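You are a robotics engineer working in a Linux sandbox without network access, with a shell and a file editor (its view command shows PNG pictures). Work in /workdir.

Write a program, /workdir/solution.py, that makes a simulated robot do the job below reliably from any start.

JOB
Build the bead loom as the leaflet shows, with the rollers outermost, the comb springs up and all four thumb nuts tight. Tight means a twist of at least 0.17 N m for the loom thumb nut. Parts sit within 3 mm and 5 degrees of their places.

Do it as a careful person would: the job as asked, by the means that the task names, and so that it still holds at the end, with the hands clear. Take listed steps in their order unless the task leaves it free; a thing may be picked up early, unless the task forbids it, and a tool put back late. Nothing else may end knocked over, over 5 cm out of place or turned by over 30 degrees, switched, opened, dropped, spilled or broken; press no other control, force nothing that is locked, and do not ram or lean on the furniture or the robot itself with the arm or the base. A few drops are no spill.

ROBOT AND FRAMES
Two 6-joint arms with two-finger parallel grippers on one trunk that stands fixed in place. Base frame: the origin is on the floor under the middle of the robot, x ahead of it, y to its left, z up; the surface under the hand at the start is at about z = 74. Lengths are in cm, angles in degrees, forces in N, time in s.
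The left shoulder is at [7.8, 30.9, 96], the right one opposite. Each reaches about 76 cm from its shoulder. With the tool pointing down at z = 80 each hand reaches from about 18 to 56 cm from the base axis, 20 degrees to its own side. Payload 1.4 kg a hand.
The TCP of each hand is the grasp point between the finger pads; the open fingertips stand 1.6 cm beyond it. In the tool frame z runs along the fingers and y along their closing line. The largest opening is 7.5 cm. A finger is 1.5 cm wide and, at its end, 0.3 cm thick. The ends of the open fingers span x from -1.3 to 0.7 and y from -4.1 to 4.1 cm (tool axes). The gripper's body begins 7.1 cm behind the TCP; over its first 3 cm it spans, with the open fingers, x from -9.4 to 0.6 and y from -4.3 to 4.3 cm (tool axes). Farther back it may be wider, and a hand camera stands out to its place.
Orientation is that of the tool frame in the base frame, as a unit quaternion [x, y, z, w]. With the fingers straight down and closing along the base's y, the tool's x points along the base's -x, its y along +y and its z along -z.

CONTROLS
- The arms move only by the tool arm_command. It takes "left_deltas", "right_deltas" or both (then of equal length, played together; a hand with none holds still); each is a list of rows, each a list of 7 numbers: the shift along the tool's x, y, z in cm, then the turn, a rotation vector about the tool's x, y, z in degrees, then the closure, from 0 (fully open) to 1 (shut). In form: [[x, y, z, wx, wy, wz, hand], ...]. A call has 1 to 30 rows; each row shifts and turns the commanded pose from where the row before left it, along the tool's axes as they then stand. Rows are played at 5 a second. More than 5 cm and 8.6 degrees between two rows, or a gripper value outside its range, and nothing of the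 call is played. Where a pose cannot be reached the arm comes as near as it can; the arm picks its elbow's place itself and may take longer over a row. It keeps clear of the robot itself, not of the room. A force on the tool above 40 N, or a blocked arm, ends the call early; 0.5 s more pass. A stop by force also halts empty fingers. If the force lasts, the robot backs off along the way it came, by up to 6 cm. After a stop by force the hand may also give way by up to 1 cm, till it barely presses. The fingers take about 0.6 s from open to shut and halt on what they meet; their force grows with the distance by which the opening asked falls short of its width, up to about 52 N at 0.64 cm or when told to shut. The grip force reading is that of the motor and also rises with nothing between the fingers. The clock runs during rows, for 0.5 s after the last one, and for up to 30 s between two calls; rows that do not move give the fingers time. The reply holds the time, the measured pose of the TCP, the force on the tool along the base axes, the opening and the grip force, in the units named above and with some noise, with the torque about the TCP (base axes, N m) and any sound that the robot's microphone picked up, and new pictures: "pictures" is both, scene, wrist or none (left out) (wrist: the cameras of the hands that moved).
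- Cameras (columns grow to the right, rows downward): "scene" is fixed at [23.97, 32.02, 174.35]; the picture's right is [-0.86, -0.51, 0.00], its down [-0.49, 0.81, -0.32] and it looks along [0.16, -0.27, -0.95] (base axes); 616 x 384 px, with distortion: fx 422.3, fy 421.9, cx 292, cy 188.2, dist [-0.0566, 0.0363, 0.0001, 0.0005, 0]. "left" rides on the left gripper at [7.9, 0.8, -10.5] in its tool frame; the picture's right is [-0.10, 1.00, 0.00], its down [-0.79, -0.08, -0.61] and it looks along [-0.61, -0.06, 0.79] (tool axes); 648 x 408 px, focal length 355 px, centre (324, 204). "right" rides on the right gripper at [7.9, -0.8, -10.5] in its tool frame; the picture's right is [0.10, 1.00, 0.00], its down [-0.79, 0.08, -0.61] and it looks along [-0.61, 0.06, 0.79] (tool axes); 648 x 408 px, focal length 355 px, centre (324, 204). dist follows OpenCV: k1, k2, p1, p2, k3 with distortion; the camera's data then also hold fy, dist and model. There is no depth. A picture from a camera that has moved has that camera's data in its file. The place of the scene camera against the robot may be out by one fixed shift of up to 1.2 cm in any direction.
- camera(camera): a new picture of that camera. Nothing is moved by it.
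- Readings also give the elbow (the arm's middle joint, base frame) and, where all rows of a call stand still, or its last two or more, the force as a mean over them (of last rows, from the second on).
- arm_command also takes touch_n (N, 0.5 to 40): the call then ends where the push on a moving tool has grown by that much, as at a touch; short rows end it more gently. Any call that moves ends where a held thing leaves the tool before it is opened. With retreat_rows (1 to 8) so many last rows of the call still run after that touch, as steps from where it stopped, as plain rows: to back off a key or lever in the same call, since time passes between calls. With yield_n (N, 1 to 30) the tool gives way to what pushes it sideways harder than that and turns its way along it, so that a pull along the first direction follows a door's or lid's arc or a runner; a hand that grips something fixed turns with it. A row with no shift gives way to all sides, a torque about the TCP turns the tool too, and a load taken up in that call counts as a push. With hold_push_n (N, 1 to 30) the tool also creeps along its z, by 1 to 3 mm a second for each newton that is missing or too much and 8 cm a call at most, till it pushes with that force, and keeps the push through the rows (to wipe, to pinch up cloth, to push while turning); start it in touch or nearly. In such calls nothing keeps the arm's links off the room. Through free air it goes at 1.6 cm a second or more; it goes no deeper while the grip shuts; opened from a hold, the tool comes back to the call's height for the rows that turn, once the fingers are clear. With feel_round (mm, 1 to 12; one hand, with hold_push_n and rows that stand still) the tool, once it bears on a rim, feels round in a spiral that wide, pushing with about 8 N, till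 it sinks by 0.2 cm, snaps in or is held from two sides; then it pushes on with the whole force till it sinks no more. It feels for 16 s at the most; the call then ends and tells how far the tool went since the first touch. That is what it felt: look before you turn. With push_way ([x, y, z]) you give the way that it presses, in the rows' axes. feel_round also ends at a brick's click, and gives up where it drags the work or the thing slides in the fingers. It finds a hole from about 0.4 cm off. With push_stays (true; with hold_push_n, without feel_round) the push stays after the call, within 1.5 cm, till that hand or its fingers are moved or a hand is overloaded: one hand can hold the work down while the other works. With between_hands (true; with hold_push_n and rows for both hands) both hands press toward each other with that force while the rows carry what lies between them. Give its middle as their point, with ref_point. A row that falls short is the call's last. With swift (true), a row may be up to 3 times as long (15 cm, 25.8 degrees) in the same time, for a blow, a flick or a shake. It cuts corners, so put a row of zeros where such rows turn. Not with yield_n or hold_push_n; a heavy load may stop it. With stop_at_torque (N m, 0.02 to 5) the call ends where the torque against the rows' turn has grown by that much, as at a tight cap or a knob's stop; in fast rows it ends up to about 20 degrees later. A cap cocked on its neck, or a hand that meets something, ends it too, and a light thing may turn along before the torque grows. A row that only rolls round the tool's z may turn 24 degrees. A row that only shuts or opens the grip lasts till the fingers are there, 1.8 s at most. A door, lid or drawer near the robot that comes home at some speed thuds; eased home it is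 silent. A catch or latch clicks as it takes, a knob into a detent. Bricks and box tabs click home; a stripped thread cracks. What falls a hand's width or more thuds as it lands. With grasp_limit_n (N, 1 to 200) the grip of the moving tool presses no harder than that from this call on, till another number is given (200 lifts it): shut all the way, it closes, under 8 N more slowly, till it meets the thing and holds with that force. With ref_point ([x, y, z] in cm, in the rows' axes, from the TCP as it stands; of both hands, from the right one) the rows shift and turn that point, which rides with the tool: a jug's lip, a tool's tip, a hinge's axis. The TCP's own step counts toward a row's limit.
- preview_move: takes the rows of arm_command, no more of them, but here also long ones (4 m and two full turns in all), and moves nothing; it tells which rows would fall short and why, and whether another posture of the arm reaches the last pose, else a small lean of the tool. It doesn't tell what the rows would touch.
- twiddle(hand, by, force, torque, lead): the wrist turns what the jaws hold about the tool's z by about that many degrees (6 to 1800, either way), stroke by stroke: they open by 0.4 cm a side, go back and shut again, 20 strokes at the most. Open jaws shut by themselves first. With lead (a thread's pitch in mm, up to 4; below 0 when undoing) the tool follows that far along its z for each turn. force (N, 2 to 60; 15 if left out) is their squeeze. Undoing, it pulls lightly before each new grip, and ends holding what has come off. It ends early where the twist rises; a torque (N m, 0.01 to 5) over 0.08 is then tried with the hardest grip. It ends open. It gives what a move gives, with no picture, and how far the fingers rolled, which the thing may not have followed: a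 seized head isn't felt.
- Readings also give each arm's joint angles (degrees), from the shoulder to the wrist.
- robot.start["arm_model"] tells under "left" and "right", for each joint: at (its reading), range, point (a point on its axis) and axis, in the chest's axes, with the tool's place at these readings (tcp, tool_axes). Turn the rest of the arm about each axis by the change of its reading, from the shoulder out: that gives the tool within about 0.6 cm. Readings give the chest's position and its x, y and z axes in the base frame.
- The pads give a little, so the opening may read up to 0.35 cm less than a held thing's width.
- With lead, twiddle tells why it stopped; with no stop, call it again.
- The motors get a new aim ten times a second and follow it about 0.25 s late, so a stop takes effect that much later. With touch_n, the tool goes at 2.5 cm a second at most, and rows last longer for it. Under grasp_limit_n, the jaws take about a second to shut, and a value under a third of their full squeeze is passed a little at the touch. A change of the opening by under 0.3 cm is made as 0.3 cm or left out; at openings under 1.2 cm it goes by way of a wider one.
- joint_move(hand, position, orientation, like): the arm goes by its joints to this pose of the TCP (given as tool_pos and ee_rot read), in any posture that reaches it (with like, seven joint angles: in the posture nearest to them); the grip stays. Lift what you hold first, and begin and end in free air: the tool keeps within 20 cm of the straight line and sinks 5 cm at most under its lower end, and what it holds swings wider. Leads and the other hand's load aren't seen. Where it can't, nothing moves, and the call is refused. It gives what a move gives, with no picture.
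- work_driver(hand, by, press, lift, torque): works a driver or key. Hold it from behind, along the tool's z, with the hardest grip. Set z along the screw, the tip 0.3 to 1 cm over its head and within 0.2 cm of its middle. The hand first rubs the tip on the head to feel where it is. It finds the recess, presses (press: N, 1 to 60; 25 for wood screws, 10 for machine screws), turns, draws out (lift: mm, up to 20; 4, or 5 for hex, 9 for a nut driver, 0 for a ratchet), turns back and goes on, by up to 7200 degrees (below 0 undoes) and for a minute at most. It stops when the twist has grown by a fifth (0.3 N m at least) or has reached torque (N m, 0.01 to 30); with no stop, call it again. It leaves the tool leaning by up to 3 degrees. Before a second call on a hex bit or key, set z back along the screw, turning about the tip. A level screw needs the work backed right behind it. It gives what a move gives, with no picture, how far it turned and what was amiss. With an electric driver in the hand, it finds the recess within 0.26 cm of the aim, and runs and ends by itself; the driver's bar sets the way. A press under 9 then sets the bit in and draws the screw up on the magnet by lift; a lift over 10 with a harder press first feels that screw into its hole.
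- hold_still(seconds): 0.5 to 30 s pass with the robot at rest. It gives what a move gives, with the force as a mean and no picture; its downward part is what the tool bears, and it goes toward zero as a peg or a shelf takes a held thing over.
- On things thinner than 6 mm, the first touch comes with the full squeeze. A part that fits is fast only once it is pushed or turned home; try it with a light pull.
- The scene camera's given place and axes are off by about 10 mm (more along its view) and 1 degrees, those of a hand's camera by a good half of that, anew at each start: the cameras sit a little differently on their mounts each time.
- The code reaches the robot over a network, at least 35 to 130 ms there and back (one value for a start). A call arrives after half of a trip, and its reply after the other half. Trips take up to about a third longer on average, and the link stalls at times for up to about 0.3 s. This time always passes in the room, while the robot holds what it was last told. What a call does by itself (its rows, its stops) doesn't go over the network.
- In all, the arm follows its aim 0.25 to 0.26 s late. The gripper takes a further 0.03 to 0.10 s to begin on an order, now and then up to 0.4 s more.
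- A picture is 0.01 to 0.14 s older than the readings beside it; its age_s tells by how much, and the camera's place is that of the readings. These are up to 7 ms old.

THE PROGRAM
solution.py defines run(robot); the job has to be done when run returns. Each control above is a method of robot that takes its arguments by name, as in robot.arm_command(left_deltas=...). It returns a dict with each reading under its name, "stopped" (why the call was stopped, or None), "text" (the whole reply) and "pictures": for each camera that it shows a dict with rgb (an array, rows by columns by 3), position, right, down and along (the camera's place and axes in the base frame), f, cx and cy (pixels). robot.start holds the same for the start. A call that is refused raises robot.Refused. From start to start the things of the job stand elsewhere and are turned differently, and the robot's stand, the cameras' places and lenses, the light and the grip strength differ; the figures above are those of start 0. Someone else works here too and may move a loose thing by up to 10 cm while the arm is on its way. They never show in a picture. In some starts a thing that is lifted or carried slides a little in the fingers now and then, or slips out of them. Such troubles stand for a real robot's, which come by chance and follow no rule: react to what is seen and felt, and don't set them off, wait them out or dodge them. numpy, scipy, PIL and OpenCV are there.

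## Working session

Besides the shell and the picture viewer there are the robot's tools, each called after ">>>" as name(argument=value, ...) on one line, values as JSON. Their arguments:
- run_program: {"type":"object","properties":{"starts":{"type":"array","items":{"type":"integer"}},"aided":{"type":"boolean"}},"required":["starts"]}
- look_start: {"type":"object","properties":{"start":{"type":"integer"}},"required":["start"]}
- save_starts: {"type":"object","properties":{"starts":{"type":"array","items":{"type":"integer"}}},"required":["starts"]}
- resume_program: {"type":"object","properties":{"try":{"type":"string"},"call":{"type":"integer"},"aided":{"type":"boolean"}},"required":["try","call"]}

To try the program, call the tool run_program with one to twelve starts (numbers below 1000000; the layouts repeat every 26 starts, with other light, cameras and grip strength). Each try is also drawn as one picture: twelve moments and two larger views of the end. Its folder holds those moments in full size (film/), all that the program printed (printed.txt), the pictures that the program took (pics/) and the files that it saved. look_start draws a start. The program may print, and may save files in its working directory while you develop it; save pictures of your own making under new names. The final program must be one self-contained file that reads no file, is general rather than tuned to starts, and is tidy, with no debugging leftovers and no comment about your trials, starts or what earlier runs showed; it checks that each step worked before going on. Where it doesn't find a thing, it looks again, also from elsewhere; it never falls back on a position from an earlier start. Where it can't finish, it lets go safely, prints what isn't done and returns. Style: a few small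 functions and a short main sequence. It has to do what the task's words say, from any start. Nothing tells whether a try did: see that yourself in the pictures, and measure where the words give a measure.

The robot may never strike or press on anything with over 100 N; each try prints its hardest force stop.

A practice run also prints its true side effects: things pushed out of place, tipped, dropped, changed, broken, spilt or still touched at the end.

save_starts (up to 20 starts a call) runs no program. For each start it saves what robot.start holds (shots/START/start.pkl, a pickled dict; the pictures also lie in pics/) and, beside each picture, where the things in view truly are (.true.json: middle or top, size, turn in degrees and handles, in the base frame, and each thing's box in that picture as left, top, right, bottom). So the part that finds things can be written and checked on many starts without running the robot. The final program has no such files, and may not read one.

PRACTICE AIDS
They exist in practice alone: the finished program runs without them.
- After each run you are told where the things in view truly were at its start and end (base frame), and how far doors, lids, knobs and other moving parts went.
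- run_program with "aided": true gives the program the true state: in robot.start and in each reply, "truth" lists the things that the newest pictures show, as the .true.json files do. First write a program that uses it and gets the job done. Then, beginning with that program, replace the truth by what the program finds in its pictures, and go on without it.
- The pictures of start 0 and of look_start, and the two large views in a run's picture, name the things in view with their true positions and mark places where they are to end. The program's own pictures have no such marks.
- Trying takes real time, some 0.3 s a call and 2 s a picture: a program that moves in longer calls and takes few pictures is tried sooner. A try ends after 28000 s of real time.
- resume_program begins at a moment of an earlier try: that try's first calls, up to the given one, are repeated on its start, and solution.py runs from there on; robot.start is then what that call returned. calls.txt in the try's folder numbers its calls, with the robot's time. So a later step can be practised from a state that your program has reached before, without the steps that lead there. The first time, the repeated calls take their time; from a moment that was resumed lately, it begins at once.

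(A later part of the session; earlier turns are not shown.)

```bash
cd /workdir && cat src/f_plan.py
```

```text
# ---------------------------------------------------------------- planning

ROBOT_STAND = Shape([box((-10, 12.5), 60, (60, 90)), box((-10, 18.5), 60, (60, 82))], step=20)
NEAREST_WRIST = 26.3
HOVER = 4.0
MARGIN = 0.75
REGRIP_COST = 5.0
STROKE_STEP = 7.5
FIRST_TURN = 70
AWKWARD_PICKS = [(0.6, 0.35, 0), (3, MARGIN, 20), (3, MARGIN, -20), (5, MARGIN, 40), (5, MARGIN, -40)]   # cost, margin, skew


def clearance(clouds, bodies, enough=1.0):
    """The least distance, up to `enough`, between each cloud of points and the bodies."""
    least = np.full(clouds.shape[:-1], enough)
    lows, highs = clouds.min((0, 1)), clouds.max((0, 1))
    for shape, pose in bodies:
        corners = carry(pose, shape.corners)
        low, high = corners.min(0) - enough, corners.max(0) + enough
        if (low < highs).all() and (high > lows).all():
            near = ((clouds > low) & (clouds < high)).all(-1)
            least[near] = np.minimum(least[near], shape.distances(carry(inv(pose), clouds[near])).min(-1))
    return least.min(-1)


def way_up(tool):
    """The steepest direction in which the hand can draw off without its pads touching the part."""
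    closing = tool[..., :3, Y]
    return unit([0, 0, 1] - closing * closing[..., 2:])


def raised(tool, height):
    return shift(*np.moveaxis(way_up(tool) * height, -1, 0)) @ tool


def approach_gap(width, margin=MARGIN):
    return np.minimum(width + 2 * margin, OPEN)


@dataclass
class Holds:
    """For each way to hold a part: its cost, the tool's pose, the gap on the way in, and the part's pose in the hand."""
    costs: np.ndarray
    tools: np.ndarray
    gaps: np.ndarray
    held: np.ndarray

    def improve(self, other, extra):
        better = other.costs + extra < self.costs
        self.costs[better] = other.costs[better] + extra
        self.tools[better], self.gaps[better], self.held[better] = other.tools[better], other.gaps[better], other.held[better]


def posture_costs(arm, tools, least_room):
    """How awkward it is for the arm to come down to these poses."""
    lean = angle_between(tools[..., :3, Z], np.array([0, 0, -1]))
    usable = (lean < 66) & (abs(tools[..., Z, Y]) < 0.45) & ((tools @ inv(WRIST))[..., X, 3] > NEAREST_WRIST)
    room = np.full(lean.shape, -99.0)
    room[usable] = np.minimum(*[joint_room(arm.angles_for(raised(tools[usable], h))) for h in (0, HOVER)])
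    costs = (lean / 40) ** 2 + 2 * np.clip(1 - room / 14, 0, 1) ** 2 + 6 * tools[..., Z, Y] ** 2
    return np.where(room < least_room, np.inf, costs)


def holds_on(arm, part, bodies, least_room, margin=MARGIN, skew=0):
    """The holds of an arm on a part. With a skew the fingers come down askew, and turn the part as they shut."""
    kind = part.kind
    square = part.pose @ kind.alike[:, None] @ kind.holds
    tools = about(shift(*np.moveaxis(spot(square @ shift(z=1.1)), -1, 0)), turn(Z, skew)) @ square
    gaps = approach_gap(kind.widths, margin + abs(skew) / 30)
    floor = min(TABLE, carry(part.pose, kind.shape.corners)[:, Z].min())
    sight = angle_between(tools[..., :3, :3] @ unit(SIGHT_LINE[0] - SIGHT_LINE[-1]), np.array([0, 0, 1]))
    costs = posture_costs(arm, tools, least_room) + ((sight - 38) / (40 if part.seat is None else 20)) ** 2
    if kind is NUTS and part.seat is not None:
        # a nut gets its first turn in the hold in which it is put on
        costs = np.mean([np.roll(costs.reshape(2, 36, -1), step, 1) for step in range(FIRST_TURN // 10 + 1)], 0).reshape(costs.shape)
    costs[costs > np.sort(costs, 0)[:12][-1]] = np.inf
    for gap in set(gaps):
        chosen = np.isfinite(costs) & (gaps == gap)
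        if chosen.any():
            clouds = carry(tools[chosen], hand_points(gap))
            free = clearance(clouds, bodies + [part.body] * (skew != 0))
            above = clouds[..., Z].min(1) - floor
            tight = 3 * np.clip(1 - free / 0.6, 0, 1) ** 2 + np.clip(1 - above / 0.3, 0, 1)
            hidden = clearance(carry(tools[chosen], SIGHT_LINE), bodies) < 0.2
            costs[chosen] += np.where((free > 0.05) & (above > 0.1), tight + 2 * hidden, np.inf)
    best = costs.argmin(0), np.arange(len(gaps))
    return Holds(costs[best], tools[best], gaps, inv(square[best]) @ part.pose)


def picks_of(arm, part, bodies):
    """The holds on a part that lies somewhere, with the ones that are harder to take where it lies awkwardly."""
    holds = holds_on(arm, part, bodies, 2.0)
    for extra, margin, skew in AWKWARD_PICKS:
        if (holds.costs + part.kind.costs).min() > extra + 0.5:
            holds.improve(holds_on(arm, part, bodies, 2.0, margin, skew), extra)
    return holds


@dataclass
class Transfer:
    """One pick and one put with the same hold. Without a seat, the part is only set down for a new hold."""
    arm: Arm
    part: Part
    width: float
    gap: float
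    pick: np.ndarray    # the tool's pose at the part
    held: np.ndarray    # the part's pose in the hand
    goal: np.ndarray    # the part's pose in the end
    seat: int
    cost: float


def best_transfer(bench, part, tables, place, seat=None):
    """The cheapest direct transfer between two places. After trouble, chance has a share in the choice."""
    options = []
    for arm in bench.arms:
        picks, puts = tables(arm, part), tables(arm, place)
        costs = picks.costs + puts.costs + part.kind.costs
        i = (costs + bench.troubles * RANDOM.uniform(0, 0.5, len(costs))).argmin()
        options.append(Transfer(arm, part, part.kind.widths[i], picks.gaps[i], picks.tools[i], picks.held[i],
                                puts.tools[i] @ picks.held[i], seat, costs[i] + bench.troubles * RANDOM.uniform(0, 0.7)))
    return min(options, key=lambda transfer: transfer.cost)


def table_of_holds(bench, bodies_for):
    """A function that gives an arm's holds on a part or at a place, and works each out only once."""
    @functools.cache
    def tables(arm, part):
        if part in bench.parts:
            return picks_of(arm, part, bodies_for(part))
        return holds_on(arm, part, bodies_for(part), 5.0)
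    return tables


def plan_next(bench, kind):
    """The transfer to make next so that all loose parts of a kind get to their seats most easily."""
    parts = sorted(bench.loose(kind), key=lambda part: part.pose[X, 3])
    if not parts:
        raise Trouble(f"no loose {kind.name} is to be seen")
    seats = {seat: Part(kind, bench.base @ kind.seats[seat], seat) for seat in bench.free_seats(kind)}
    now = table_of_holds(bench, lambda part: bench.bodies(part) if part in parts else bench.bodies(*parts))
    later = table_of_holds(bench, lambda part: bench.bodies(*parts))

    def cost(part, seat, tables):
        ends = sum(min(tables(arm, end).costs.min() for arm in bench.arms) for end in (part, seats[seat]))
        return min(best_transfer(bench, part, tables, seats[seat]).cost, ends + REGRIP_COST, 99)

    def rest(part, seat):
        others = [other for other in parts if other is not part]
        return min(sum(cost(*pair, later) for pair in zip(others, order))
                   for order in itertools.permutations(set(seats) - {seat}))

    open_seats = [seat for seat in seats if seat < 2 or seat - 2 not in seats]
    in_the_way = [part for part in parts if bench.over_base(spot(part.pose))]
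    part, seat = min(itertools.product(in_the_way or parts, open_seats),
                     key=lambda pair: cost(*pair, now) + rest(*pair) + 0.05 * parts.index(pair[0]))
    direct = best_transfer(bench, part, now, seats[seat], seat)
    if direct.cost < REGRIP_COST:
        return direct
    return plan_regrip(bench, part, seats[seat], direct)


def plan_regrip(bench, part, seated, direct):
    """The first transfer of the cheapest chain of transfers from where the part lies to its seat."""
    tables = table_of_holds(bench, lambda _: bench.bodies(part))
    kind, best = part.kind, direct
    for rests in (kind.rests[:1], kind.rests):
        stops = [Part(kind, pose) for pose in bench.free_places(part, rests)]
        to_go = {stop: best_transfer(bench, stop, tables, seated).cost for stop in stops}
        if len(rests) > 1:
            good = [stop for stop in stops if np.isfinite(to_go[stop])]
            to_go = {stop: min([to_go[stop]] + [best_transfer(bench, stop, tables, other).cost + to_go[other] + REGRIP_COST / 2
                                                for other in good]) for stop in stops}
        for stop in stops:
            first = best_transfer(bench, part, tables, stop)
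            first.cost += to_go[stop] + REGRIP_COST / 2
            best = min(best, first, key=lambda transfer: transfer.cost)
        if np.isfinite(best.cost):
            return best
    raise Trouble(f"no way to bring a {kind.name} to its place")


def plan_stroke(bench, nut):
    """An arm, and its tool's poses on a nut's seat along a clockwise stroke that is long and needs little lean."""
    seat, points, options = bench.base @ NUTS.seats[nut.seat], hand_points(approach_gap(NUTS.widths[0])), []
    for arm, lean in itertools.product(bench.arms, np.arange(-36, 37, 4)):
        holds = turn(Z, -np.arange(0, 360, STROKE_STEP)) @ shift(z=0.013 * abs(lean) - 0.22) @ turn(Y, lean) @ DOWN @ shift(z=-1.6)
        costs = posture_costs(arm, seat @ holds, 4.0)
        if (usable := np.isfinite(costs)).any():
            costs[usable] += np.where(clearance(carry(seat @ holds[usable], points), bench.bodies(nut)) > 0.1, 0, np.inf)
        for count in range(4, 29, 2):
            strokes = (np.arange(len(holds))[:, None] + np.arange(count + 1)) % len(holds)
            totals = costs[strokes].mean(1) + 25 / count + bench.troubles * RANDOM.uniform(0, 0.3, len(strokes))
            options.append((totals.min(), arm, holds[strokes[totals.argmin()]]))
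    cost, arm, holds = min(options, key=lambda option: option[0])
    if not np.isfinite(cost):
        raise Trouble("no hand can turn the thumb nut")
    return arm, holds


def plan_set_down(bench, arm):
    """A free place for the load, as the hand now holds it."""
    part = arm.load
    poses = (np.array(bench.free_places(part, part.kind.rests)).reshape(-1, 1, 4, 4) @ part.kind.alike).reshape(-1, 4, 4)
    tools = poses @ inv(part.held)
    costs = posture_costs(arm, tools, 2.0)
    for index in costs.argsort()[:np.isfinite(costs).sum()]:
        cloud = carry(tools[index:index + 1], hand_points(approach_gap(part.width)))
        if cloud[..., Z].min() > TABLE and clearance(cloud, bench.bodies())[0] > 0:
            return poses[index]
    raise Trouble(f"no place to set the {part.kind.name} down")
```

```bash
cd /workdir && cat src/g_bench.py src/d_hand.py
```

```text
# ---------------------------------------------------------------- what lies on the bench

LYING = [(0.5, 0.5, 0.12, 0.8, 0.8, 6.0), (1.2, 1.2, 0.7, 4.0, 4.0, 10.0)]
CALIBRATION_VIEWS = [  # place on the base, then yaw from the arm's heading, pitch, roll and distance
    (0, 2, 0, 15, 0, 34), (0, 9, 55, 5, 0, 27), (0, 10, -60, 8, 0, 25), (2, -8, 0, 40, 0, 27),
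    (0, -6, -35, 28, 15, 29), (-1, 11, 10, -3, -15, 24), (0, 3, 40, 30, -12, 24), (0, 11, -15, 25, 20, 23)]
SURVEY_VIEWS = [  # place relative to the base, on the arm's own side, and yaw from the arm's heading
    (-2, 31, 0), (11, 26, 0), (13, 8, 0), (-4, 42, -30), (-11, 12, -35), (7, 38, 25), (13, 15, -45),
    (-9, 28, 50), (-6, 52, 0), (13, 0, 35), (0, 22, -60), (-11, 0, 0), (4, 44, -50), (15, 22, 45)]


def viewpoint(arm, target, yaw, pitch, roll, distance, bodies):
    """A reachable pose, near the one asked for, whose camera sees the target just clear of the fingertips."""
    heading = np.degrees(np.arctan2(*(np.array(target) - spot(arm.shoulder))[1::-1]))
    yaws, pitches, distances = np.meshgrid(np.arange(-60, 61, 15), np.arange(-30, 41, 5), np.arange(-3, 16, 3))
    change = ((yaws / 30) ** 2 + (pitches / 12) ** 2 + (distances / 6) ** 2).ravel()
    sight = spot(arm.mount) + (distance + distances.reshape(-1, 1)) * [-0.43, 0, 0.9]
    poses = shift(*target) @ pointing(heading + yaw + yaws.ravel(), pitch + pitches.ravel(), roll) @ shift(*-sight.T)
    usable = np.flatnonzero(joint_room(arm.angles_for(poses)) > 3)
    for index in usable[change[usable].argsort()]:
        cloud = carry(poses[index:index + 1], arm.points())
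        if cloud[..., Z].min() > TABLE + 10 and clearance(cloud, bodies, 3.0)[0] > 2.9:
            return poses[index]
    return None


def patches(mask, least):
    """The pixels of each connected patch of a mask, the largest first."""
    closed = cv2.morphologyEx(mask.astype(np.uint8), cv2.MORPH_CLOSE, np.ones((5, 5)))
    count, labels = cv2.connectedComponents(cv2.morphologyEx(closed, cv2.MORPH_OPEN, np.ones((3, 3))))
    found = [np.argwhere(labels == label)[:, ::-1] for label in np.flatnonzero(np.bincount(labels.ravel()) >= least) if label]
    return sorted(found, key=len, reverse=True)


def find_on_patch(view, shape, colour, pixels, rests, height, bodies, spread=(0.6, 0.6, 0.1, 0.8, 0.8, 8)):
    """The best match of a body to a coloured patch, over its ways to lie on a top of that height."""
    best, mask = Match(LEVEL), view.blurred(colour, 1)
    unknown = view.cover([*view.hand, *bodies]) & ~view.masks[colour]
    mask = np.where(unknown, 0.5, mask).astype(np.float32)
    for rank, rest in enumerate(rests):
        middle = carry(rest, shape.centre)[0]
        places = view.on_plane(pixels[RANDOM.integers(len(pixels), size=(1500, 2))].mean(1), height + middle[Z])
        poses = shift(places[:, X], places[:, Y], height) @ turn(Z, RANDOM.uniform(0, 360, 1500)) @ shift(*-middle[:2]) @ rest
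        fill = sample(mask, view.project(carry(poses, shape.core))).mean(1)
        for pose in poses[np.argsort(-fill)[:4]]:
            match = view.locate(shape, colour, pose, spread, bodies)
            if match.score > best.score + 0.05 * (rank > 0):
                best = match
            if best.edges > 0.85 and best.colour > 0.85 and shape is not CHEEK:
                break
    return best


class Bench:
    """The two arms, and what they know of the things on the table."""

    def __init__(self, robot):
        self.robot, self.arms = robot, [Arm(robot, "left"), Arm(robot, "right")]
        self.base = self.room = self.rack = self.tray = None
        self.parts, self.working, self.lost_at, self.troubles = [], None, None, 0

    def loose(self, kind):
        return [part for part in self.parts if part.kind is kind and part.seat is None]

    def free_seats(self, kind):
        taken = {part.seat for part in self.parts if part.kind is kind}
        return [seat for seat in range(len(kind.seats)) if seat not in taken]

    def slack_nuts(self):
        return [part for part in self.parts if part.kind is NUTS and part.seat is not None and not part.tight]

    def bodies(self, *without):
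        fixed = [(ROBOT_STAND, LEVEL), (ROOM, self.room), (BASE, self.base), (RACK, self.rack), (TRAY, self.tray)]
        parts = [part.body for part in self.parts if part not in without and part.held is None]
        return [(shape, pose) for shape, pose in fixed if pose is not None] + parts

    def forget(self, part):
        self.parts.remove(part)
        self.lost_at = np.r_[spot(part.pose)[:2], TABLE]

    def over_base(self, point, margin=0):
        return (abs(carry(inv(self.base), point)[0, :2]) < BASE.corners.max(0)[:2] + margin).all()

    def free_places(self, part, rests):
        """Poses in which a part could be set down, on the base or before it, clear of all else."""
        tops = [(0, y, BASE_TOP) for y in (-4, 4)] + [(-11.5, y, 0) for y in (-6, 6)]
        yaws = [0] if part.kind is NUTS else np.arange(0, 360 / len(part.kind.alike[:2]), 30)
        shape, poses = part.kind.shape, []
        for (x, y, z), yaw, rest in itertools.product(tops, yaws, rests):
            pose = self.base @ shift(x, y, z) @ turn(Z, yaw) @ shift(*-carry(rest, shape.centre)[0, :2]) @ rest
            cloud = carry(pose, np.vstack([shape.corners, shape.edges[::3, :3]]))
            others = [body for body in self.bodies(part) if z == 0 or body[0] is not BASE]
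            on_top = abs(carry(inv(self.base), cloud)[:, X] - x).max() < (5.5 if z else 4)
            if on_top and clearance(cloud[None], others, 1.5)[0] > 1.2:
                poses.append(pose)
        return poses

    def arm_near(self, pose):
        return min(self.arms, key=lambda arm: norm(spot(pose) - spot(arm.shoulder)))

    def use(self, arm):
        """Makes this the working arm, and gets the other out of its way."""
        if self.working is not arm:
            if self.working is not None:
                self.park(self.working)
            self.working = arm

    def park(self, arm):
        arm.travel(arm.pose_at(FOLDED * [arm.side, 1, 1, 1, 1, 1]), self.bodies())

    def view_from(self, arm, target, yaw=0, pitch=10, roll=0, distance=33):
        pose = viewpoint(arm, target, yaw, pitch, roll, distance, self.bodies())
        if pose is None:
            return None
        self.use(arm)
        arm.travel(pose, self.bodies())
        return arm.look()

    def find_base(self, arm):
        """Looks over the middle of the table till the base shows, and fits the camera to the fingers there."""
        for x, y, yaw in [(43, 7, 0), (43, 7, 25), (40, 14, 0), (46, 0, 0), (43, 7, -25)]:
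            target = (x, y, TABLE) if self.base is None else spot(self.base)
            view = self.view_from(arm, target, yaw * arm.side + 20 * arm.side, 15, 0, 42)
            if view is None:
                continue
            arm.set_gap(2.6)
            narrow, gap = arm.look(), arm.gap
            arm.set_gap(OPEN)
            share, mount = fit_camera_mount([view, narrow], [arm.gap, gap], arm.mount)
            if share < 0.6:
                continue
            arm.mount = mount
            view = arm.look()
            matches = [find_on_patch(view, BASE, "wood", pixels, [LEVEL], TABLE, [], (1.5, 1.5, 1.5, 3, 3, 4))
                       for pixels in patches(view.masks["wood"], 6000)[:2]]
            match = max(matches, key=lambda m: m.score, default=Match(LEVEL))
            if match.edges > 0.75 and match.seen > 100 and match.colour > 0.7:
                pose = match.pose @ HALF_TURN[int(match.pose[X, X] < 0)]
                return view, pose
        raise Trouble("the base is not to be seen")

    def calibrate(self, arm):
        """Learns the arm's errors from pictures of the base, taken from all round."""
        view, pose = self.find_base(arm)
        if self.base is None:
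            self.base = self.room = level(pose, TABLE)
        sightings = []

        def note(view, match):
            spread = inv(match.information + np.eye(6) * 0.01) * 0.12 + np.diag(np.repeat([0.04, 0.07], 3) ** 2)
            sightings.append((arm.angles, inv(view.eye) @ match.pose @ shift(*BASE.centre), np.linalg.cholesky(inv(spread)).T))
            angles, seen, weights = map(np.array, zip(*sightings))

            def misses(errors):
                expected = inv(arm.pose_at(angles, errors) @ arm.mount) @ self.base @ shift(*BASE.centre)
                return (weights @ untwist(inv(seen) @ expected)[..., None]).ravel()
            fit = least_squares(lambda e: np.r_[np.arcsinh(misses(e) / 3) * 3, e / DOUBT], arm.errors)
            arm.errors = fit.x

        note(view, view.locate(BASE, "wood", pose, (1, 1, 1, 2, 2, 2), axes=pose))
        for extra, (x, y, yaw, pitch, roll, distance) in itertools.product((0, 20), CALIBRATION_VIEWS):
            if len(sightings) > len(CALIBRATION_VIEWS):
                break
            target = spot(self.base @ shift(x, y * arm.side, BASE_TOP))
            view = self.view_from(arm, target, (yaw + extra) * arm.side, pitch, roll * arm.side, distance)
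            doubt = max(0.3, 2.0 / len(sightings))
            match = view and view.locate(BASE, "wood", self.base, np.repeat([doubt, 1.5 * doubt], 3), axes=self.base)
            if match and match.edges > 0.88 and match.seen > 60:
                note(view, match)
        if len(sightings) < 5:
            raise Trouble("the base shows too badly to calibrate by")

    def on_table(self, point):
        x, y, z = carry(inv(self.room), point)[0]
        return -17.5 < x < 26 and x + abs(y) < 63 and abs(y) < 68 and -1 < z < 8

    def missing(self):
        return [kind for kind in KINDS if sum(part.kind is kind for part in self.parts) < len(kind.seats)]

    def locate_part(self, view, part, *spreads):
        """Fits a part near its known pose, and notes where it is. A cheek is also tried end for end."""
        kind, bodies = part.kind, self.bodies(part)
        match = view.locate_within(kind.shape, kind.colour, part.pose, spreads, bodies)
        if kind is CHEEKS and match.good:
            flipped = view.locate(CHEEK, kind.colour, match.pose @ HALF_TURN[1], spreads[0], bodies)
            part.proof += match.closeness - flipped.closeness
            if part.proof < 0:
                part.proof, match = -part.proof, flipped
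        if match.good:
            part.pose = kind.nearest_alike(match.pose, part.pose)
        return match

    def loom(self):
        """The base with its cheeks as one shape, and the bodies of all other parts that lie somewhere."""
        cheeks = [part for part in self.parts if part.kind is CHEEKS and part.seat is not None]
        others = [part.body for part in self.parts if part.held is None and part not in cheeks]
        return loom_shape(tuple(part.seat for part in cheeks)), others

    def move_base(self, pose):
        """Notes where the base is, and moves all that is on it to match."""
        moved = level(pose, TABLE)
        for part in self.parts:
            if part.held is None and self.over_base(spot(part.pose)):
                part.pose = moved @ inv(self.base) @ part.pose
        self.base = moved

    def locate_loom(self, view, *hiding):
        """The pose of the base with its cheeks as this picture shows it."""
        loom, others = self.loom()
        for spread in [(0.3, 0.3, 0.3, 0.5, 0.5, 1.0), (1.5, 1.5, 0.3, 0.5, 0.5, 4), (5, 5, 0.3, 0.5, 0.5, 12)]:
            match = view.locate(loom, "wood", self.base, spread, [*others, *hiding], axes=self.base)
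            if match.good and match.edges > 0.55 + 0.05 * spread[0]:
                self.move_base(match.pose)
                return match.pose
        raise Trouble("the loom is not where it was")

    def find_loom(self):
        """Looks at the whole loom from above, from one side after another, till it shows."""
        for yaw in (0, 35, -35, 60, -60):
            if view := self.view_from(self.working, spot(self.base), yaw, 15, 0, 38):
                with contextlib.suppress(Trouble):
                    return self.locate_loom(view)
                for pixels in patches(view.masks["wood"], 4000)[:1]:
                    match = find_on_patch(view, self.loom()[0], "wood", pixels, [LEVEL], TABLE, [], (2, 2, 0.3, 0.5, 0.5, 6))
                    if match.good and match.edges > 0.65:
                        self.move_base(max(match.pose @ HALF_TURN, key=lambda pose: pose[:3, X] @ self.base[:3, X]))
        raise Trouble("the loom is not to be seen")

    def find_holder(self, view, shape, colour, side):
        """The rack or the tray, on its side of the base."""
        pixels = np.argwhere(cv2.morphologyEx(view.masks["brown"].astype(np.uint8), cv2.MORPH_OPEN, np.ones((3, 3))))[:, ::-1]
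        x, y, _ = carry(inv(self.room), view.on_plane(pixels, TABLE + 1.5)).T
        pixels = pixels[(abs(x) < 16) & (y * side > 18) & (y * side < 50)]
        if len(pixels) < 1200:
            return None
        spread, pitch = (1.0, 1.0, 0.05, 0.2, 0.2, 5), RACK_SLOTS[1, Y, 3] - RACK_SLOTS[0, Y, 3]
        first = find_on_patch(view, shape, colour, pixels, [LEVEL], TABLE, self.bodies(), spread)
        others = [view.locate(shape, colour, first.pose @ shift(y=step), spread, self.bodies()) for step in (-pitch, pitch)]
        match = max(first, *others, key=lambda match: match.score)
        whole = view.shows(carry(match.pose, shape.core), []).mean() > 0.85
        return match.pose if whole and match.edges > (0.5 if shape is TRAY else 0.3) and match.seen > 60 else None

    def note_holders(self, view):
        if self.tray is None:
            self.tray = self.find_holder(view, TRAY, "brown", -1)
        if self.rack is None and (rack := self.find_holder(view, FULL_RACK, "any wood", 1)) is not None:
            cheeks = [Part(CHEEKS, rack @ slot) for slot in RACK_SLOTS]
            self.rack, self.parts = rack, self.parts + cheeks
            for _ in range(2):
                matches = [self.locate_part(view, cheek, (0.4, 0.4, 0.1, 0.3, 0.3, 2)) for cheek in cheeks]
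                self.rack = shift(*np.mean([spot(cheek.pose) for cheek in cheeks] - spot(self.rack @ RACK_SLOTS), 0)) @ self.rack
            if not all(match.good for match in matches) or np.mean([match.edges for match in matches]) < 0.8:
                self.rack, self.parts = None, self.parts[:-4]

    def note_parts(self, view, least_share):
        """Adds the parts that were not known and of which the picture shows that share."""
        for kind in self.missing():
            if kind is CHEEKS and self.rack is None:
                continue
            known = [part.body for part in self.parts if part.kind is kind] + [(BASE, self.base)] * (kind is CHEEKS)
            found = patches(view.masks[kind.colour] & ~view.cover(known, 5), 120)[:8]
            while found and kind in self.missing():
                pixels = found.pop(0)
                place = view.on_plane(pixels.mean(0)[None], TABLE + 1)
                if not self.on_table(place):
                    continue
                heights = [0.0] + [0.75] * (kind in (ROLLERS, COMBS)) + [BASE_TOP] * int(self.over_base(place[0], 2.5))
                match = max((find_on_patch(view, kind.shape, kind.colour, pixels, kind.rests, TABLE + height, self.bodies()) for height in heights),
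                            key=lambda match: match.score)
                share = view.shows(carry(match.pose, kind.shape.core), []).mean()
                if match.good and match.edges > 0.8 * least_share and share >= least_share and self.is_new(kind, match.pose):
                    self.parts.append(Part(kind, match.pose))
                    rest = pixels[~view.cover([self.parts[-1].body], 5)[pixels[:, 1], pixels[:, 0]]]
                    found += [rest] * (len(rest) > 150)

    def is_new(self, kind, pose):
        core = carry(pose, kind.shape.core)
        inside = [(shape.distances(carry(inv(other), core)).min(1) < 0).mean() for shape, other in self.bodies() if shape is not TRAY]
        return self.on_table(spot(pose)[None]) and max(inside) < 0.3

    def survey(self):
        """Looks over the table, from one place after another, till every part is known."""
        near, self.lost_at = self.lost_at, None
        views = [(arm, spot(self.room @ shift(x, y * arm.side)), yaw * arm.side)
                 for group in (SURVEY_VIEWS[:3], SURVEY_VIEWS[3:]) for arm in self.arms[::-1] for x, y, yaw in group]
        if near is not None:
            views.sort(key=lambda view: norm(view[1] - near))
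            views = [(self.working, near, yaw) for yaw in (0, 40, -40)] + views
        for count, (arm, target, yaw) in enumerate(views * 2):
            if self.missing() and (view := self.view_from(arm, target, yaw)):
                self.note_parts(view, 0.85 if count < len(views) else 0.5)
                self.note_holders(view)
        self.tell_ends()

    def tell_ends(self):
        """Looks at the loose cheeks till it is clear of each which end is which."""
        for yaw in (0, 25, -25, 50, -50):
            doubtful = [cheek for cheek in self.loose(CHEEKS) if cheek.proof < 0.15]
            if doubtful and (view := self.view_from(self.arm_near(doubtful[0].pose), spot(doubtful[0].pose), yaw, 20, 0, 28)):
                for cheek in doubtful:
                    self.locate_part(view, cheek, LYING[0])


# ---------------------------------------------------------------- the hand

OPEN = 7.5
FINGERTIPS = (0, 0, 1.6)


def finger(side):
    """A finger whose pad lies at y = 0 and whose back is towards that side."""
    tip = [(0.65, 0, 1.6), (0.65, 0.3, 1.6), (-0.81, 0, 1.6), (-0.81, 0.3, 1.6)]
    knee = [(0.62, 0.05, -1.0), (0.62, 0.72, -1.0), (-2.93, 0.1, -1.0), (-2.93, 0.6, -1.0)]
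    root = [(0.6, 0.15, -4.6), (0.6, 2.21, -4.6), (-5.87, 0.23, -4.6), (-5.87, 2.0, -4.6)]
    pieces = [np.array(tip + knee), np.array(knee + root), box((-9, 0.7), (0.1, 2.45), (-7.1, -4.6))]
    return Shape([piece * [1, side, 1] for piece in pieces], step=0.45)


FINGERS = {side: finger(side) for side in (-1, 1)}
PALM = Shape([box((-9.4, 0.8), 4.8, (-10.1, -6.4))], step=1.5)
CAMERA_POINTS = np.array(list(itertools.product((6.6, 8.4, 10.2), (-2.4, -1.2, 0, 1.2, 2.4), (-13, -11, -9))))
WRIST_POINTS = np.vstack([rod(4.5, -26, -11, 8), circle(7.0, -16.6, 16)]) - [4.4, 0, 0]
SIGHT_LINE = np.linspace([7.9, 0, -10.5], [1.6, 0, -1.2], 10)     # from the camera towards the fingertips


def hand_bodies(tool, gap):
    return [(PALM, tool)] + [(shape, tool @ shift(y=side * gap / 2)) for side, shape in FINGERS.items()]


def hand_points(gap):
    """Points all over the hand and its camera, in the tool's frame."""
    clouds = [carry(pose, np.vstack([shape.corners, shape.edges[shape.edges[:, Z] > -1.5, :3], shape.edges[::4, :3]]))
              for shape, pose in hand_bodies(np.eye(4), gap)]
    return np.vstack(clouds + [CAMERA_POINTS, WRIST_POINTS])


def finger_outline(gap, camera_y):
    """The fingers' edges that stand out against the table in the hand's own camera."""
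    lines = []
    for side in (-1, 1):
        edges = [((0.63, 0.31, 1.45), (0.63, 0.72, -0.85)), ((0.63, 0.72, -1.0), (0.64, 2.21, -4.6)),
                 ((0.63, 0.05, 1.6), (0.63, 0.26, 1.6))]
        if gap / 2 - side * camera_y > 0.6:
            edges += [((-0.83, 0.01, 1.59), (-5.67, 0.23, -4.46)), ((0.63, 0.01, 1.6), (-0.83, 0.01, 1.59))]
        for ends in edges:
            start, end = (np.array(ends) + [0, gap / 2, 0]) * [1, side, 1]
            lines.append(edge_samples(start, end, np.zeros(3), np.zeros(3), 0.25))
    return np.vstack(lines)


def fit_camera_mount(views, gaps, mount):
    """The camera's pose in the tool's frame, from pictures of the fingers at several gaps."""
    outlines = [finger_outline(gap, mount[Y, 3]) for gap in gaps]

    def pixels(steps, view, outline):
        return view.project(carry(view.eye @ inv(twist(steps) @ mount), outline[:, :3]))

    def nearness(view):
        contrast = norm(np.dstack(np.gradient(cv2.GaussianBlur(view.image, (0, 0), 1), axis=(0, 1))), axis=2)
        grey = cv2.dilate(view.masks["grey"].astype(np.uint8), np.ones((7, 7)))
        return cv2.distanceTransform(((contrast < 4) | (grey == 0)).astype(np.uint8), cv2.DIST_L2, 3)

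    spread = np.array([0.6, 0.6, 0.6, 0.7, 0.7, 0.7])
    maps, best = [nearness(view) for view in views], None
    for _ in range(4):
        step = np.zeros(6)
        for width, limit in ((1, 20), (0.4, 8), (0.15, 4)):
            steps = step + RANDOM.normal(size=(2500, 6)) * spread * width
            cost = sum(np.minimum(sample(near, pixels(steps, view, outline)), limit).mean(1)
                       for near, view, outline in zip(maps, views, outlines))
            step = steps[cost.argmin()]
        for reach in (6, 4, 3, 2, 2):
            found = []
            for view, outline in zip(views, outlines):
                places, normals = view.edge_pixels(outline, view.eye @ inv(twist(step) @ mount))
                offsets, contrast = view.nearest_edges(places, normals, reach)
                found.append((view, outline[contrast > 8], (places + offsets[:, None] * normals)[contrast > 8], normals[contrast > 8]))
            fit = least_squares(lambda s: np.concatenate([((pixels(s, v, o) - p) * n).sum(1) for v, o, p, n in found] + [0.2 * s / spread]),
                                step, loss="cauchy", f_scale=reach / 5)
            step = fit.x
        share = (abs(fit.fun[:-6]) < 0.7).sum() / sum(map(len, outlines))
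        if best is None or share > best[0]:
            best = share, twist(step) @ mount
        if share > 0.8:
            break
    return best
```

```bash
cd /workdir && cat src/b_parts.py && cat dev/m10.py dev/build.py && cat dev/lg.sh dev/tr.sh dev/pp.py
```

```text
# ---------------------------------------------------------------- the kit

TABLE = 74.0
BASE_TOP = 2.2
CHEEK_TOP = 4.95
MORTISES = [(x, y) for x in (4.5, -4.5) for y in (-12.5, 12.5)]

BASE = Shape([box(6.4, 17, (0.28, BASE_TOP))], step=0.5, rims=[
    np.array([(x + a * 0.705, y + b * 2.01, BASE_TOP) for a, b in ((1, 1), (-1, 1), (-1, -1), (1, -1))])
    for x, y in MORTISES])
CHEEK = Shape([
    box(2.0, 0.7, (-1.45, 0)), box(3.4, 0.7, (0, 2.35)), box((-3.4, 1.35), 0.7, (2.35, 3.95)),
    slab([(-3.4, 3.95), (-2.65, 3.95), (-2.65, 4.8), (-2.8, CHEEK_TOP), (-3.4, CHEEK_TOP)], 0.7),
    slab([(-1.35, 3.95), (1.35, 3.95), (1.35, 4.8), (1.2, CHEEK_TOP), (-1.2, CHEEK_TOP), (-1.35, 4.8)], 0.7),
    slab([(3.4, 2.35), (2.65, 2.35), (2.65, 4.8), (2.8, CHEEK_TOP), (3.4, CHEEK_TOP)], 0.7),
], trim=[np.vstack([rod(0.3, CHEEK_TOP, 6.33, 16), circle(0.2, 6.47, 16)])], rims=[circle(0.32, CHEEK_TOP, 10)], bevel=0.025)
ROLLER = Shape([rod(1.2, -3.65, 3.65), rod(0.6, -5.3, 5.3)])
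COMB = Shape([box(5.2, 0.6, (0, 1.0)), box(3.65, 0.6, (-0.6, 0))],
             trim=[carry(shift(z=1.3) @ turn(Y, 90), rod(0.4, -3, 3, 16))], bevel=0.02)
CAP = Shape([box(3.4, 1.15, (0, 0.8)), box(1.1, (0.8, 1.15), (-0.6, 0)), box(1.1, (-1.15, -0.8), (-0.6, 0))],
            rims=[circle(0.36, 0.8, 12)], bevel=0.02)
NUT = Shape([np.vstack([rod(1.13, -0.28, 0.7, 48), rod(1.18, -0.22, 0.64, 48)]), rod(0.7, -0.7, -0.28, 24)],
            rims=[circle(0.32, 0.7, 12)], step=0.12)
RACK = Shape([box(4.2, 11.0, (0, 1.85))], step=0.5)
TRAY = Shape([box(5.2, 10.3, (0, 0.4)), box((3.8, 5.2), 10.3, (0.4, 1.9)), box((-5.2, -3.8), 10.3, (0.4, 1.9))], step=0.5)
RACK_SLOTS = shift(0, np.array([-8.25, -2.75, 2.75, 8.25]), 2.0)
FULL_RACK = Shape(RACK.pieces + [carry(slot, box(3.4, 0.7, (-0.15, CHEEK_TOP - 1))) for slot in RACK_SLOTS], step=0.5)
ROOM = Shape([slab([(21.3, 0), (40, 0), (40, 28), (30, 28)], 21.5)] + [
    carry(turn(Z, side * 45), box((43.6, 60), 60, (0, 80))) for side in (-1, 1)], step=20)


@dataclass
class Grip:
    """Where the pads take a part (y of the frame is their closing line), and how far the tips may reach past."""
    frame: np.ndarray
    width: float
    reaches: tuple
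    cost: float = 0.0


@dataclass(eq=False)
class Kind:
    """A sort of part. `alike` are the turns that leave it as it is, `rests` the ways it lies on a top."""
    name: str
    shape: Shape
    colour: str
    alike: np.ndarray
    rests: list
    grips: list
    seats: list
    entries: tuple          # the heights above its seat at which it has to find its way into the loom,
    drop: float             # the height from which it may be let go,
    within: float = 0.06    # how well it has to be aimed,
    push: float = 8.0       # the force that brings it home,
    proud: float = 0.25     # and how far above its seat it may then stand

    def __post_init__(self):
        self.rests = [shift(z=-carry(rest, self.shape.corners)[:, Z].min()) @ rest for rest in self.rests]
        options = [(grip.frame @ turn(Y, angle) @ shift(z=reach - 1.6), grip.width, grip.cost + 0.25 * rank)
                   for grip in self.grips for rank, reach in enumerate(grip.reaches) for angle in np.arange(0, 360, 7.5)]
        self.holds, self.widths, self.costs = map(np.array, zip(*options))

    def nearest_alike(self, pose, wanted):
        """Of all the poses that leave a part as it lies, the one most like the pose wanted."""
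        steps = untwist(inv(pose @ self.alike) @ wanted)
        best = norm(steps[:, 3:], axis=1).argmin()
        return pose @ self.alike[best] @ turn(Z, steps[best, 5] * (self.alike is ALL_ROUND))


def on_cheek(x, y):
    """The pose on the base of the cheek in that mortise, its deep slot outermost."""
    return shift(x, y, BASE_TOP) @ turn(Z, np.sign(y) * 90)


LEVEL, HALF_TURN, ACROSS = np.eye(4), turn(Z, [0, 180]), turn(Z, 90)
ON_SIDE, ON_BACK = turn(X, 90), turn(X, 180)
ALL_ROUND = np.concatenate([turn(Z, np.arange(0, 360, 10)) @ flip for flip in (LEVEL, ON_BACK)])
CHEEKS = Kind("cheek", CHEEK, "wood", LEVEL[None], [LEVEL, ON_SIDE, turn(X, -90)],
              [Grip(shift(z=3.6) @ way, 1.4, (1.2,)) for way in HALF_TURN]
              + [Grip(shift(z=3.4) @ ACROSS @ way, 6.8, (0.9, 0.4), 0.5) for way in HALF_TURN],
              [on_cheek(x, y) for x, y in MORTISES], (1.45,), 0.3, 0.045, 20.0)
ROLLERS = Kind("roller", ROLLER, "blue", ALL_ROUND, [turn(Y, 90)],
               [Grip(LEVEL, 2.4, (0.7, 0.45)), Grip(shift(z=2.3), 2.4, (0.55,), 0.8)],
               [shift(0, y, BASE_TOP + 2.95) @ turn(Y, 90) for y in (-14.5, 14.5)], (2.95,), 0.5)
COMBS = Kind("comb bar", COMB, "red", HALF_TURN, [LEVEL, ON_SIDE],
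             [Grip(shift(z=0.4), 1.2, (0.55, 0.3))] + [Grip(shift(x, 0, 0.4), 1.2, (0.4,), 0.3 * abs(x)) for x in (-4.2, -1.8, 1.8, 4.2)],
             [shift(0, y, BASE_TOP + 3.95) for y in (-10.5, 10.5)], (1.6, 0.6), 0.33)
CAPS = Kind("cap", CAP, "black", HALF_TURN, [LEVEL, ON_BACK, ON_SIDE],
            [Grip(shift(z=0.3), 2.3, (0.55, 0.3)), Grip(shift(z=0.45) @ ACROSS, 6.8, (0.3, 0.0, -0.2), 1.5)],
            [on_cheek(x, y) @ shift(z=CHEEK_TOP) for x, y in MORTISES], (1.55,), 0.8)
NUTS = Kind("thumb nut", NUT, "yellow", ALL_ROUND, [LEVEL, ON_SIDE], [Grip(LEVEL, 2.4, (0.4, 0.2, 0.0))],
            [shift(x, y, BASE_TOP + CHEEK_TOP + 1.5) for x, y in MORTISES], (0.8,), 0.8, proud=0.85)
KINDS = [CHEEKS, ROLLERS, COMBS, CAPS, NUTS]


@functools.cache
def loom_shape(seats):
    """The base with cheeks in those seats, as one body."""
    cheeks = [[carry(CHEEKS.seats[seat], piece) for piece in CHEEK.pieces] for seat in seats]
    return Shape(BASE.pieces + [piece for cheek in cheeks for piece in cheek[:-1]], [cheek[-1] for cheek in cheeks],
                 [carry(CHEEKS.seats[seat], CHEEK.rims[0]) if seat in seats else rim for seat, rim in enumerate(BASE.rims)], 0.35)


@dataclass(eq=False)
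class Part:
    kind: Kind
    pose: np.ndarray
    seat: int = None
    held: np.ndarray = None     # its pose in the tool's frame while a hand has it,
    width: float = None         # and the gap of the fingers on it
    proof: float = 0.0          # of a cheek, how clearly the pictures show which end is which
    tight: bool = False

    @property
    def body(self):
        return self.kind.shape, self.pose


def main(robot):
    TROUBLES[1]=14; MAXCALLS[0]=2600
    job(robot)
_gr=get_ready
def get_ready(b):
    r=_gr(b); show(b); checkpoint(b,'ready'); return r
# usage: build.py main.py [state.pkl]  -> solution.py with dev hooks
import sys,glob,base64
s=''.join(open(f).read() for f in sorted(glob.glob('/workdir/src/*.py')))
if len(sys.argv)>1:
    s+='\n'+open('/workdir/dev/hooks.py').read()
    s+='\nSTATE=%s\n'%('pickle.loads(__import__("base64").b64decode(%r))'%base64.b64encode(open(sys.argv[2],'rb').read()) if len(sys.argv)>2 else None)
    s+='\njob=run\n'+open(sys.argv[1]).read()
    s+='''
def run(robot):
    try: main(Spy(robot))
    except Exception: log(traceback.format_exc())
    pickle.dump(PLAYS,open('plays.pkl','wb')); pickle.dump(MATCHES,open('matches.pkl','wb')); log('END real %.0f cpu %.0f'%(time.time()-T0,time.process_time()))
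'''
open('/workdir/solution.py','w').write(s.rstrip()+'\n'); compile(s,'solution.py','exec')

if len(sys.argv)>1:
    import subprocess; r=subprocess.run('mkdir -p /tmp/smoke && cd /tmp/smoke && python3 -c "import runpy; runpy.run_path(\'/workdir/solution.py\')[\'log\'](1)"; python3 -m pyflakes /workdir/solution.py 2>/dev/null | grep undefined',shell=True)
# lg.sh run from to [filter]
awk -v a=$2 -v b=$3 '{n=substr($1,2)+0; if(n>=a&&n<=b)print}' /workdir/runs/$1/log.txt | grep -v "stops so far: [0-9]*'\]" | grep -E "${4:-.}" | sed -E 's/ +/ /g; s/\[ /[/g; s/ \]/]/g; s/^\[([0-9]+) [0-9]+s\]/\1/; s/([ [-])0\./\1./g' | cut -c1-${W:-150}
for d in runs/$1_*; do echo "== $d"; grep -E "PRINT|TEXT|Error" $d/log.txt | grep -vE "None \['stops so far: [0-9]*'\]|torque grew|PRINT.*(stopped in row)" | sed -E 's/; the commanded pose is now the measured one.*//; s/TEXT arm_command//; s/\(the readings are from after the stop\)//; s/^\[([0-9]+) [0-9]+s\]/\1/; s/PRINT //; s/hand out of reach, approached as far as the arm can//' | cut -c1-${W:-130} | head -${N:-9}; done
import pickle,sys,numpy as np
np.set_printoptions(precision=1,suppress=True,linewidth=200)
P=pickle.load(open('/workdir/runs/%s/plays.pkl'%sys.argv[1],'rb'))
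for p in P:
    if int(sys.argv[2])<=p[0]<=int(sys.argv[3]):
        r=p[9]; n=p[1]; print(p[0],p[8],len(p[4]),'t%.1f'%p[6],'cmd',p[4][-1],'mot',p[5],'tcp',r[n+'_tool_pos'],'F',p[7],'gap',r[n+'_finger_gap'],(r['stopped'] or '')[:20])
        if len(sys.argv)>4: print(p[4])
```

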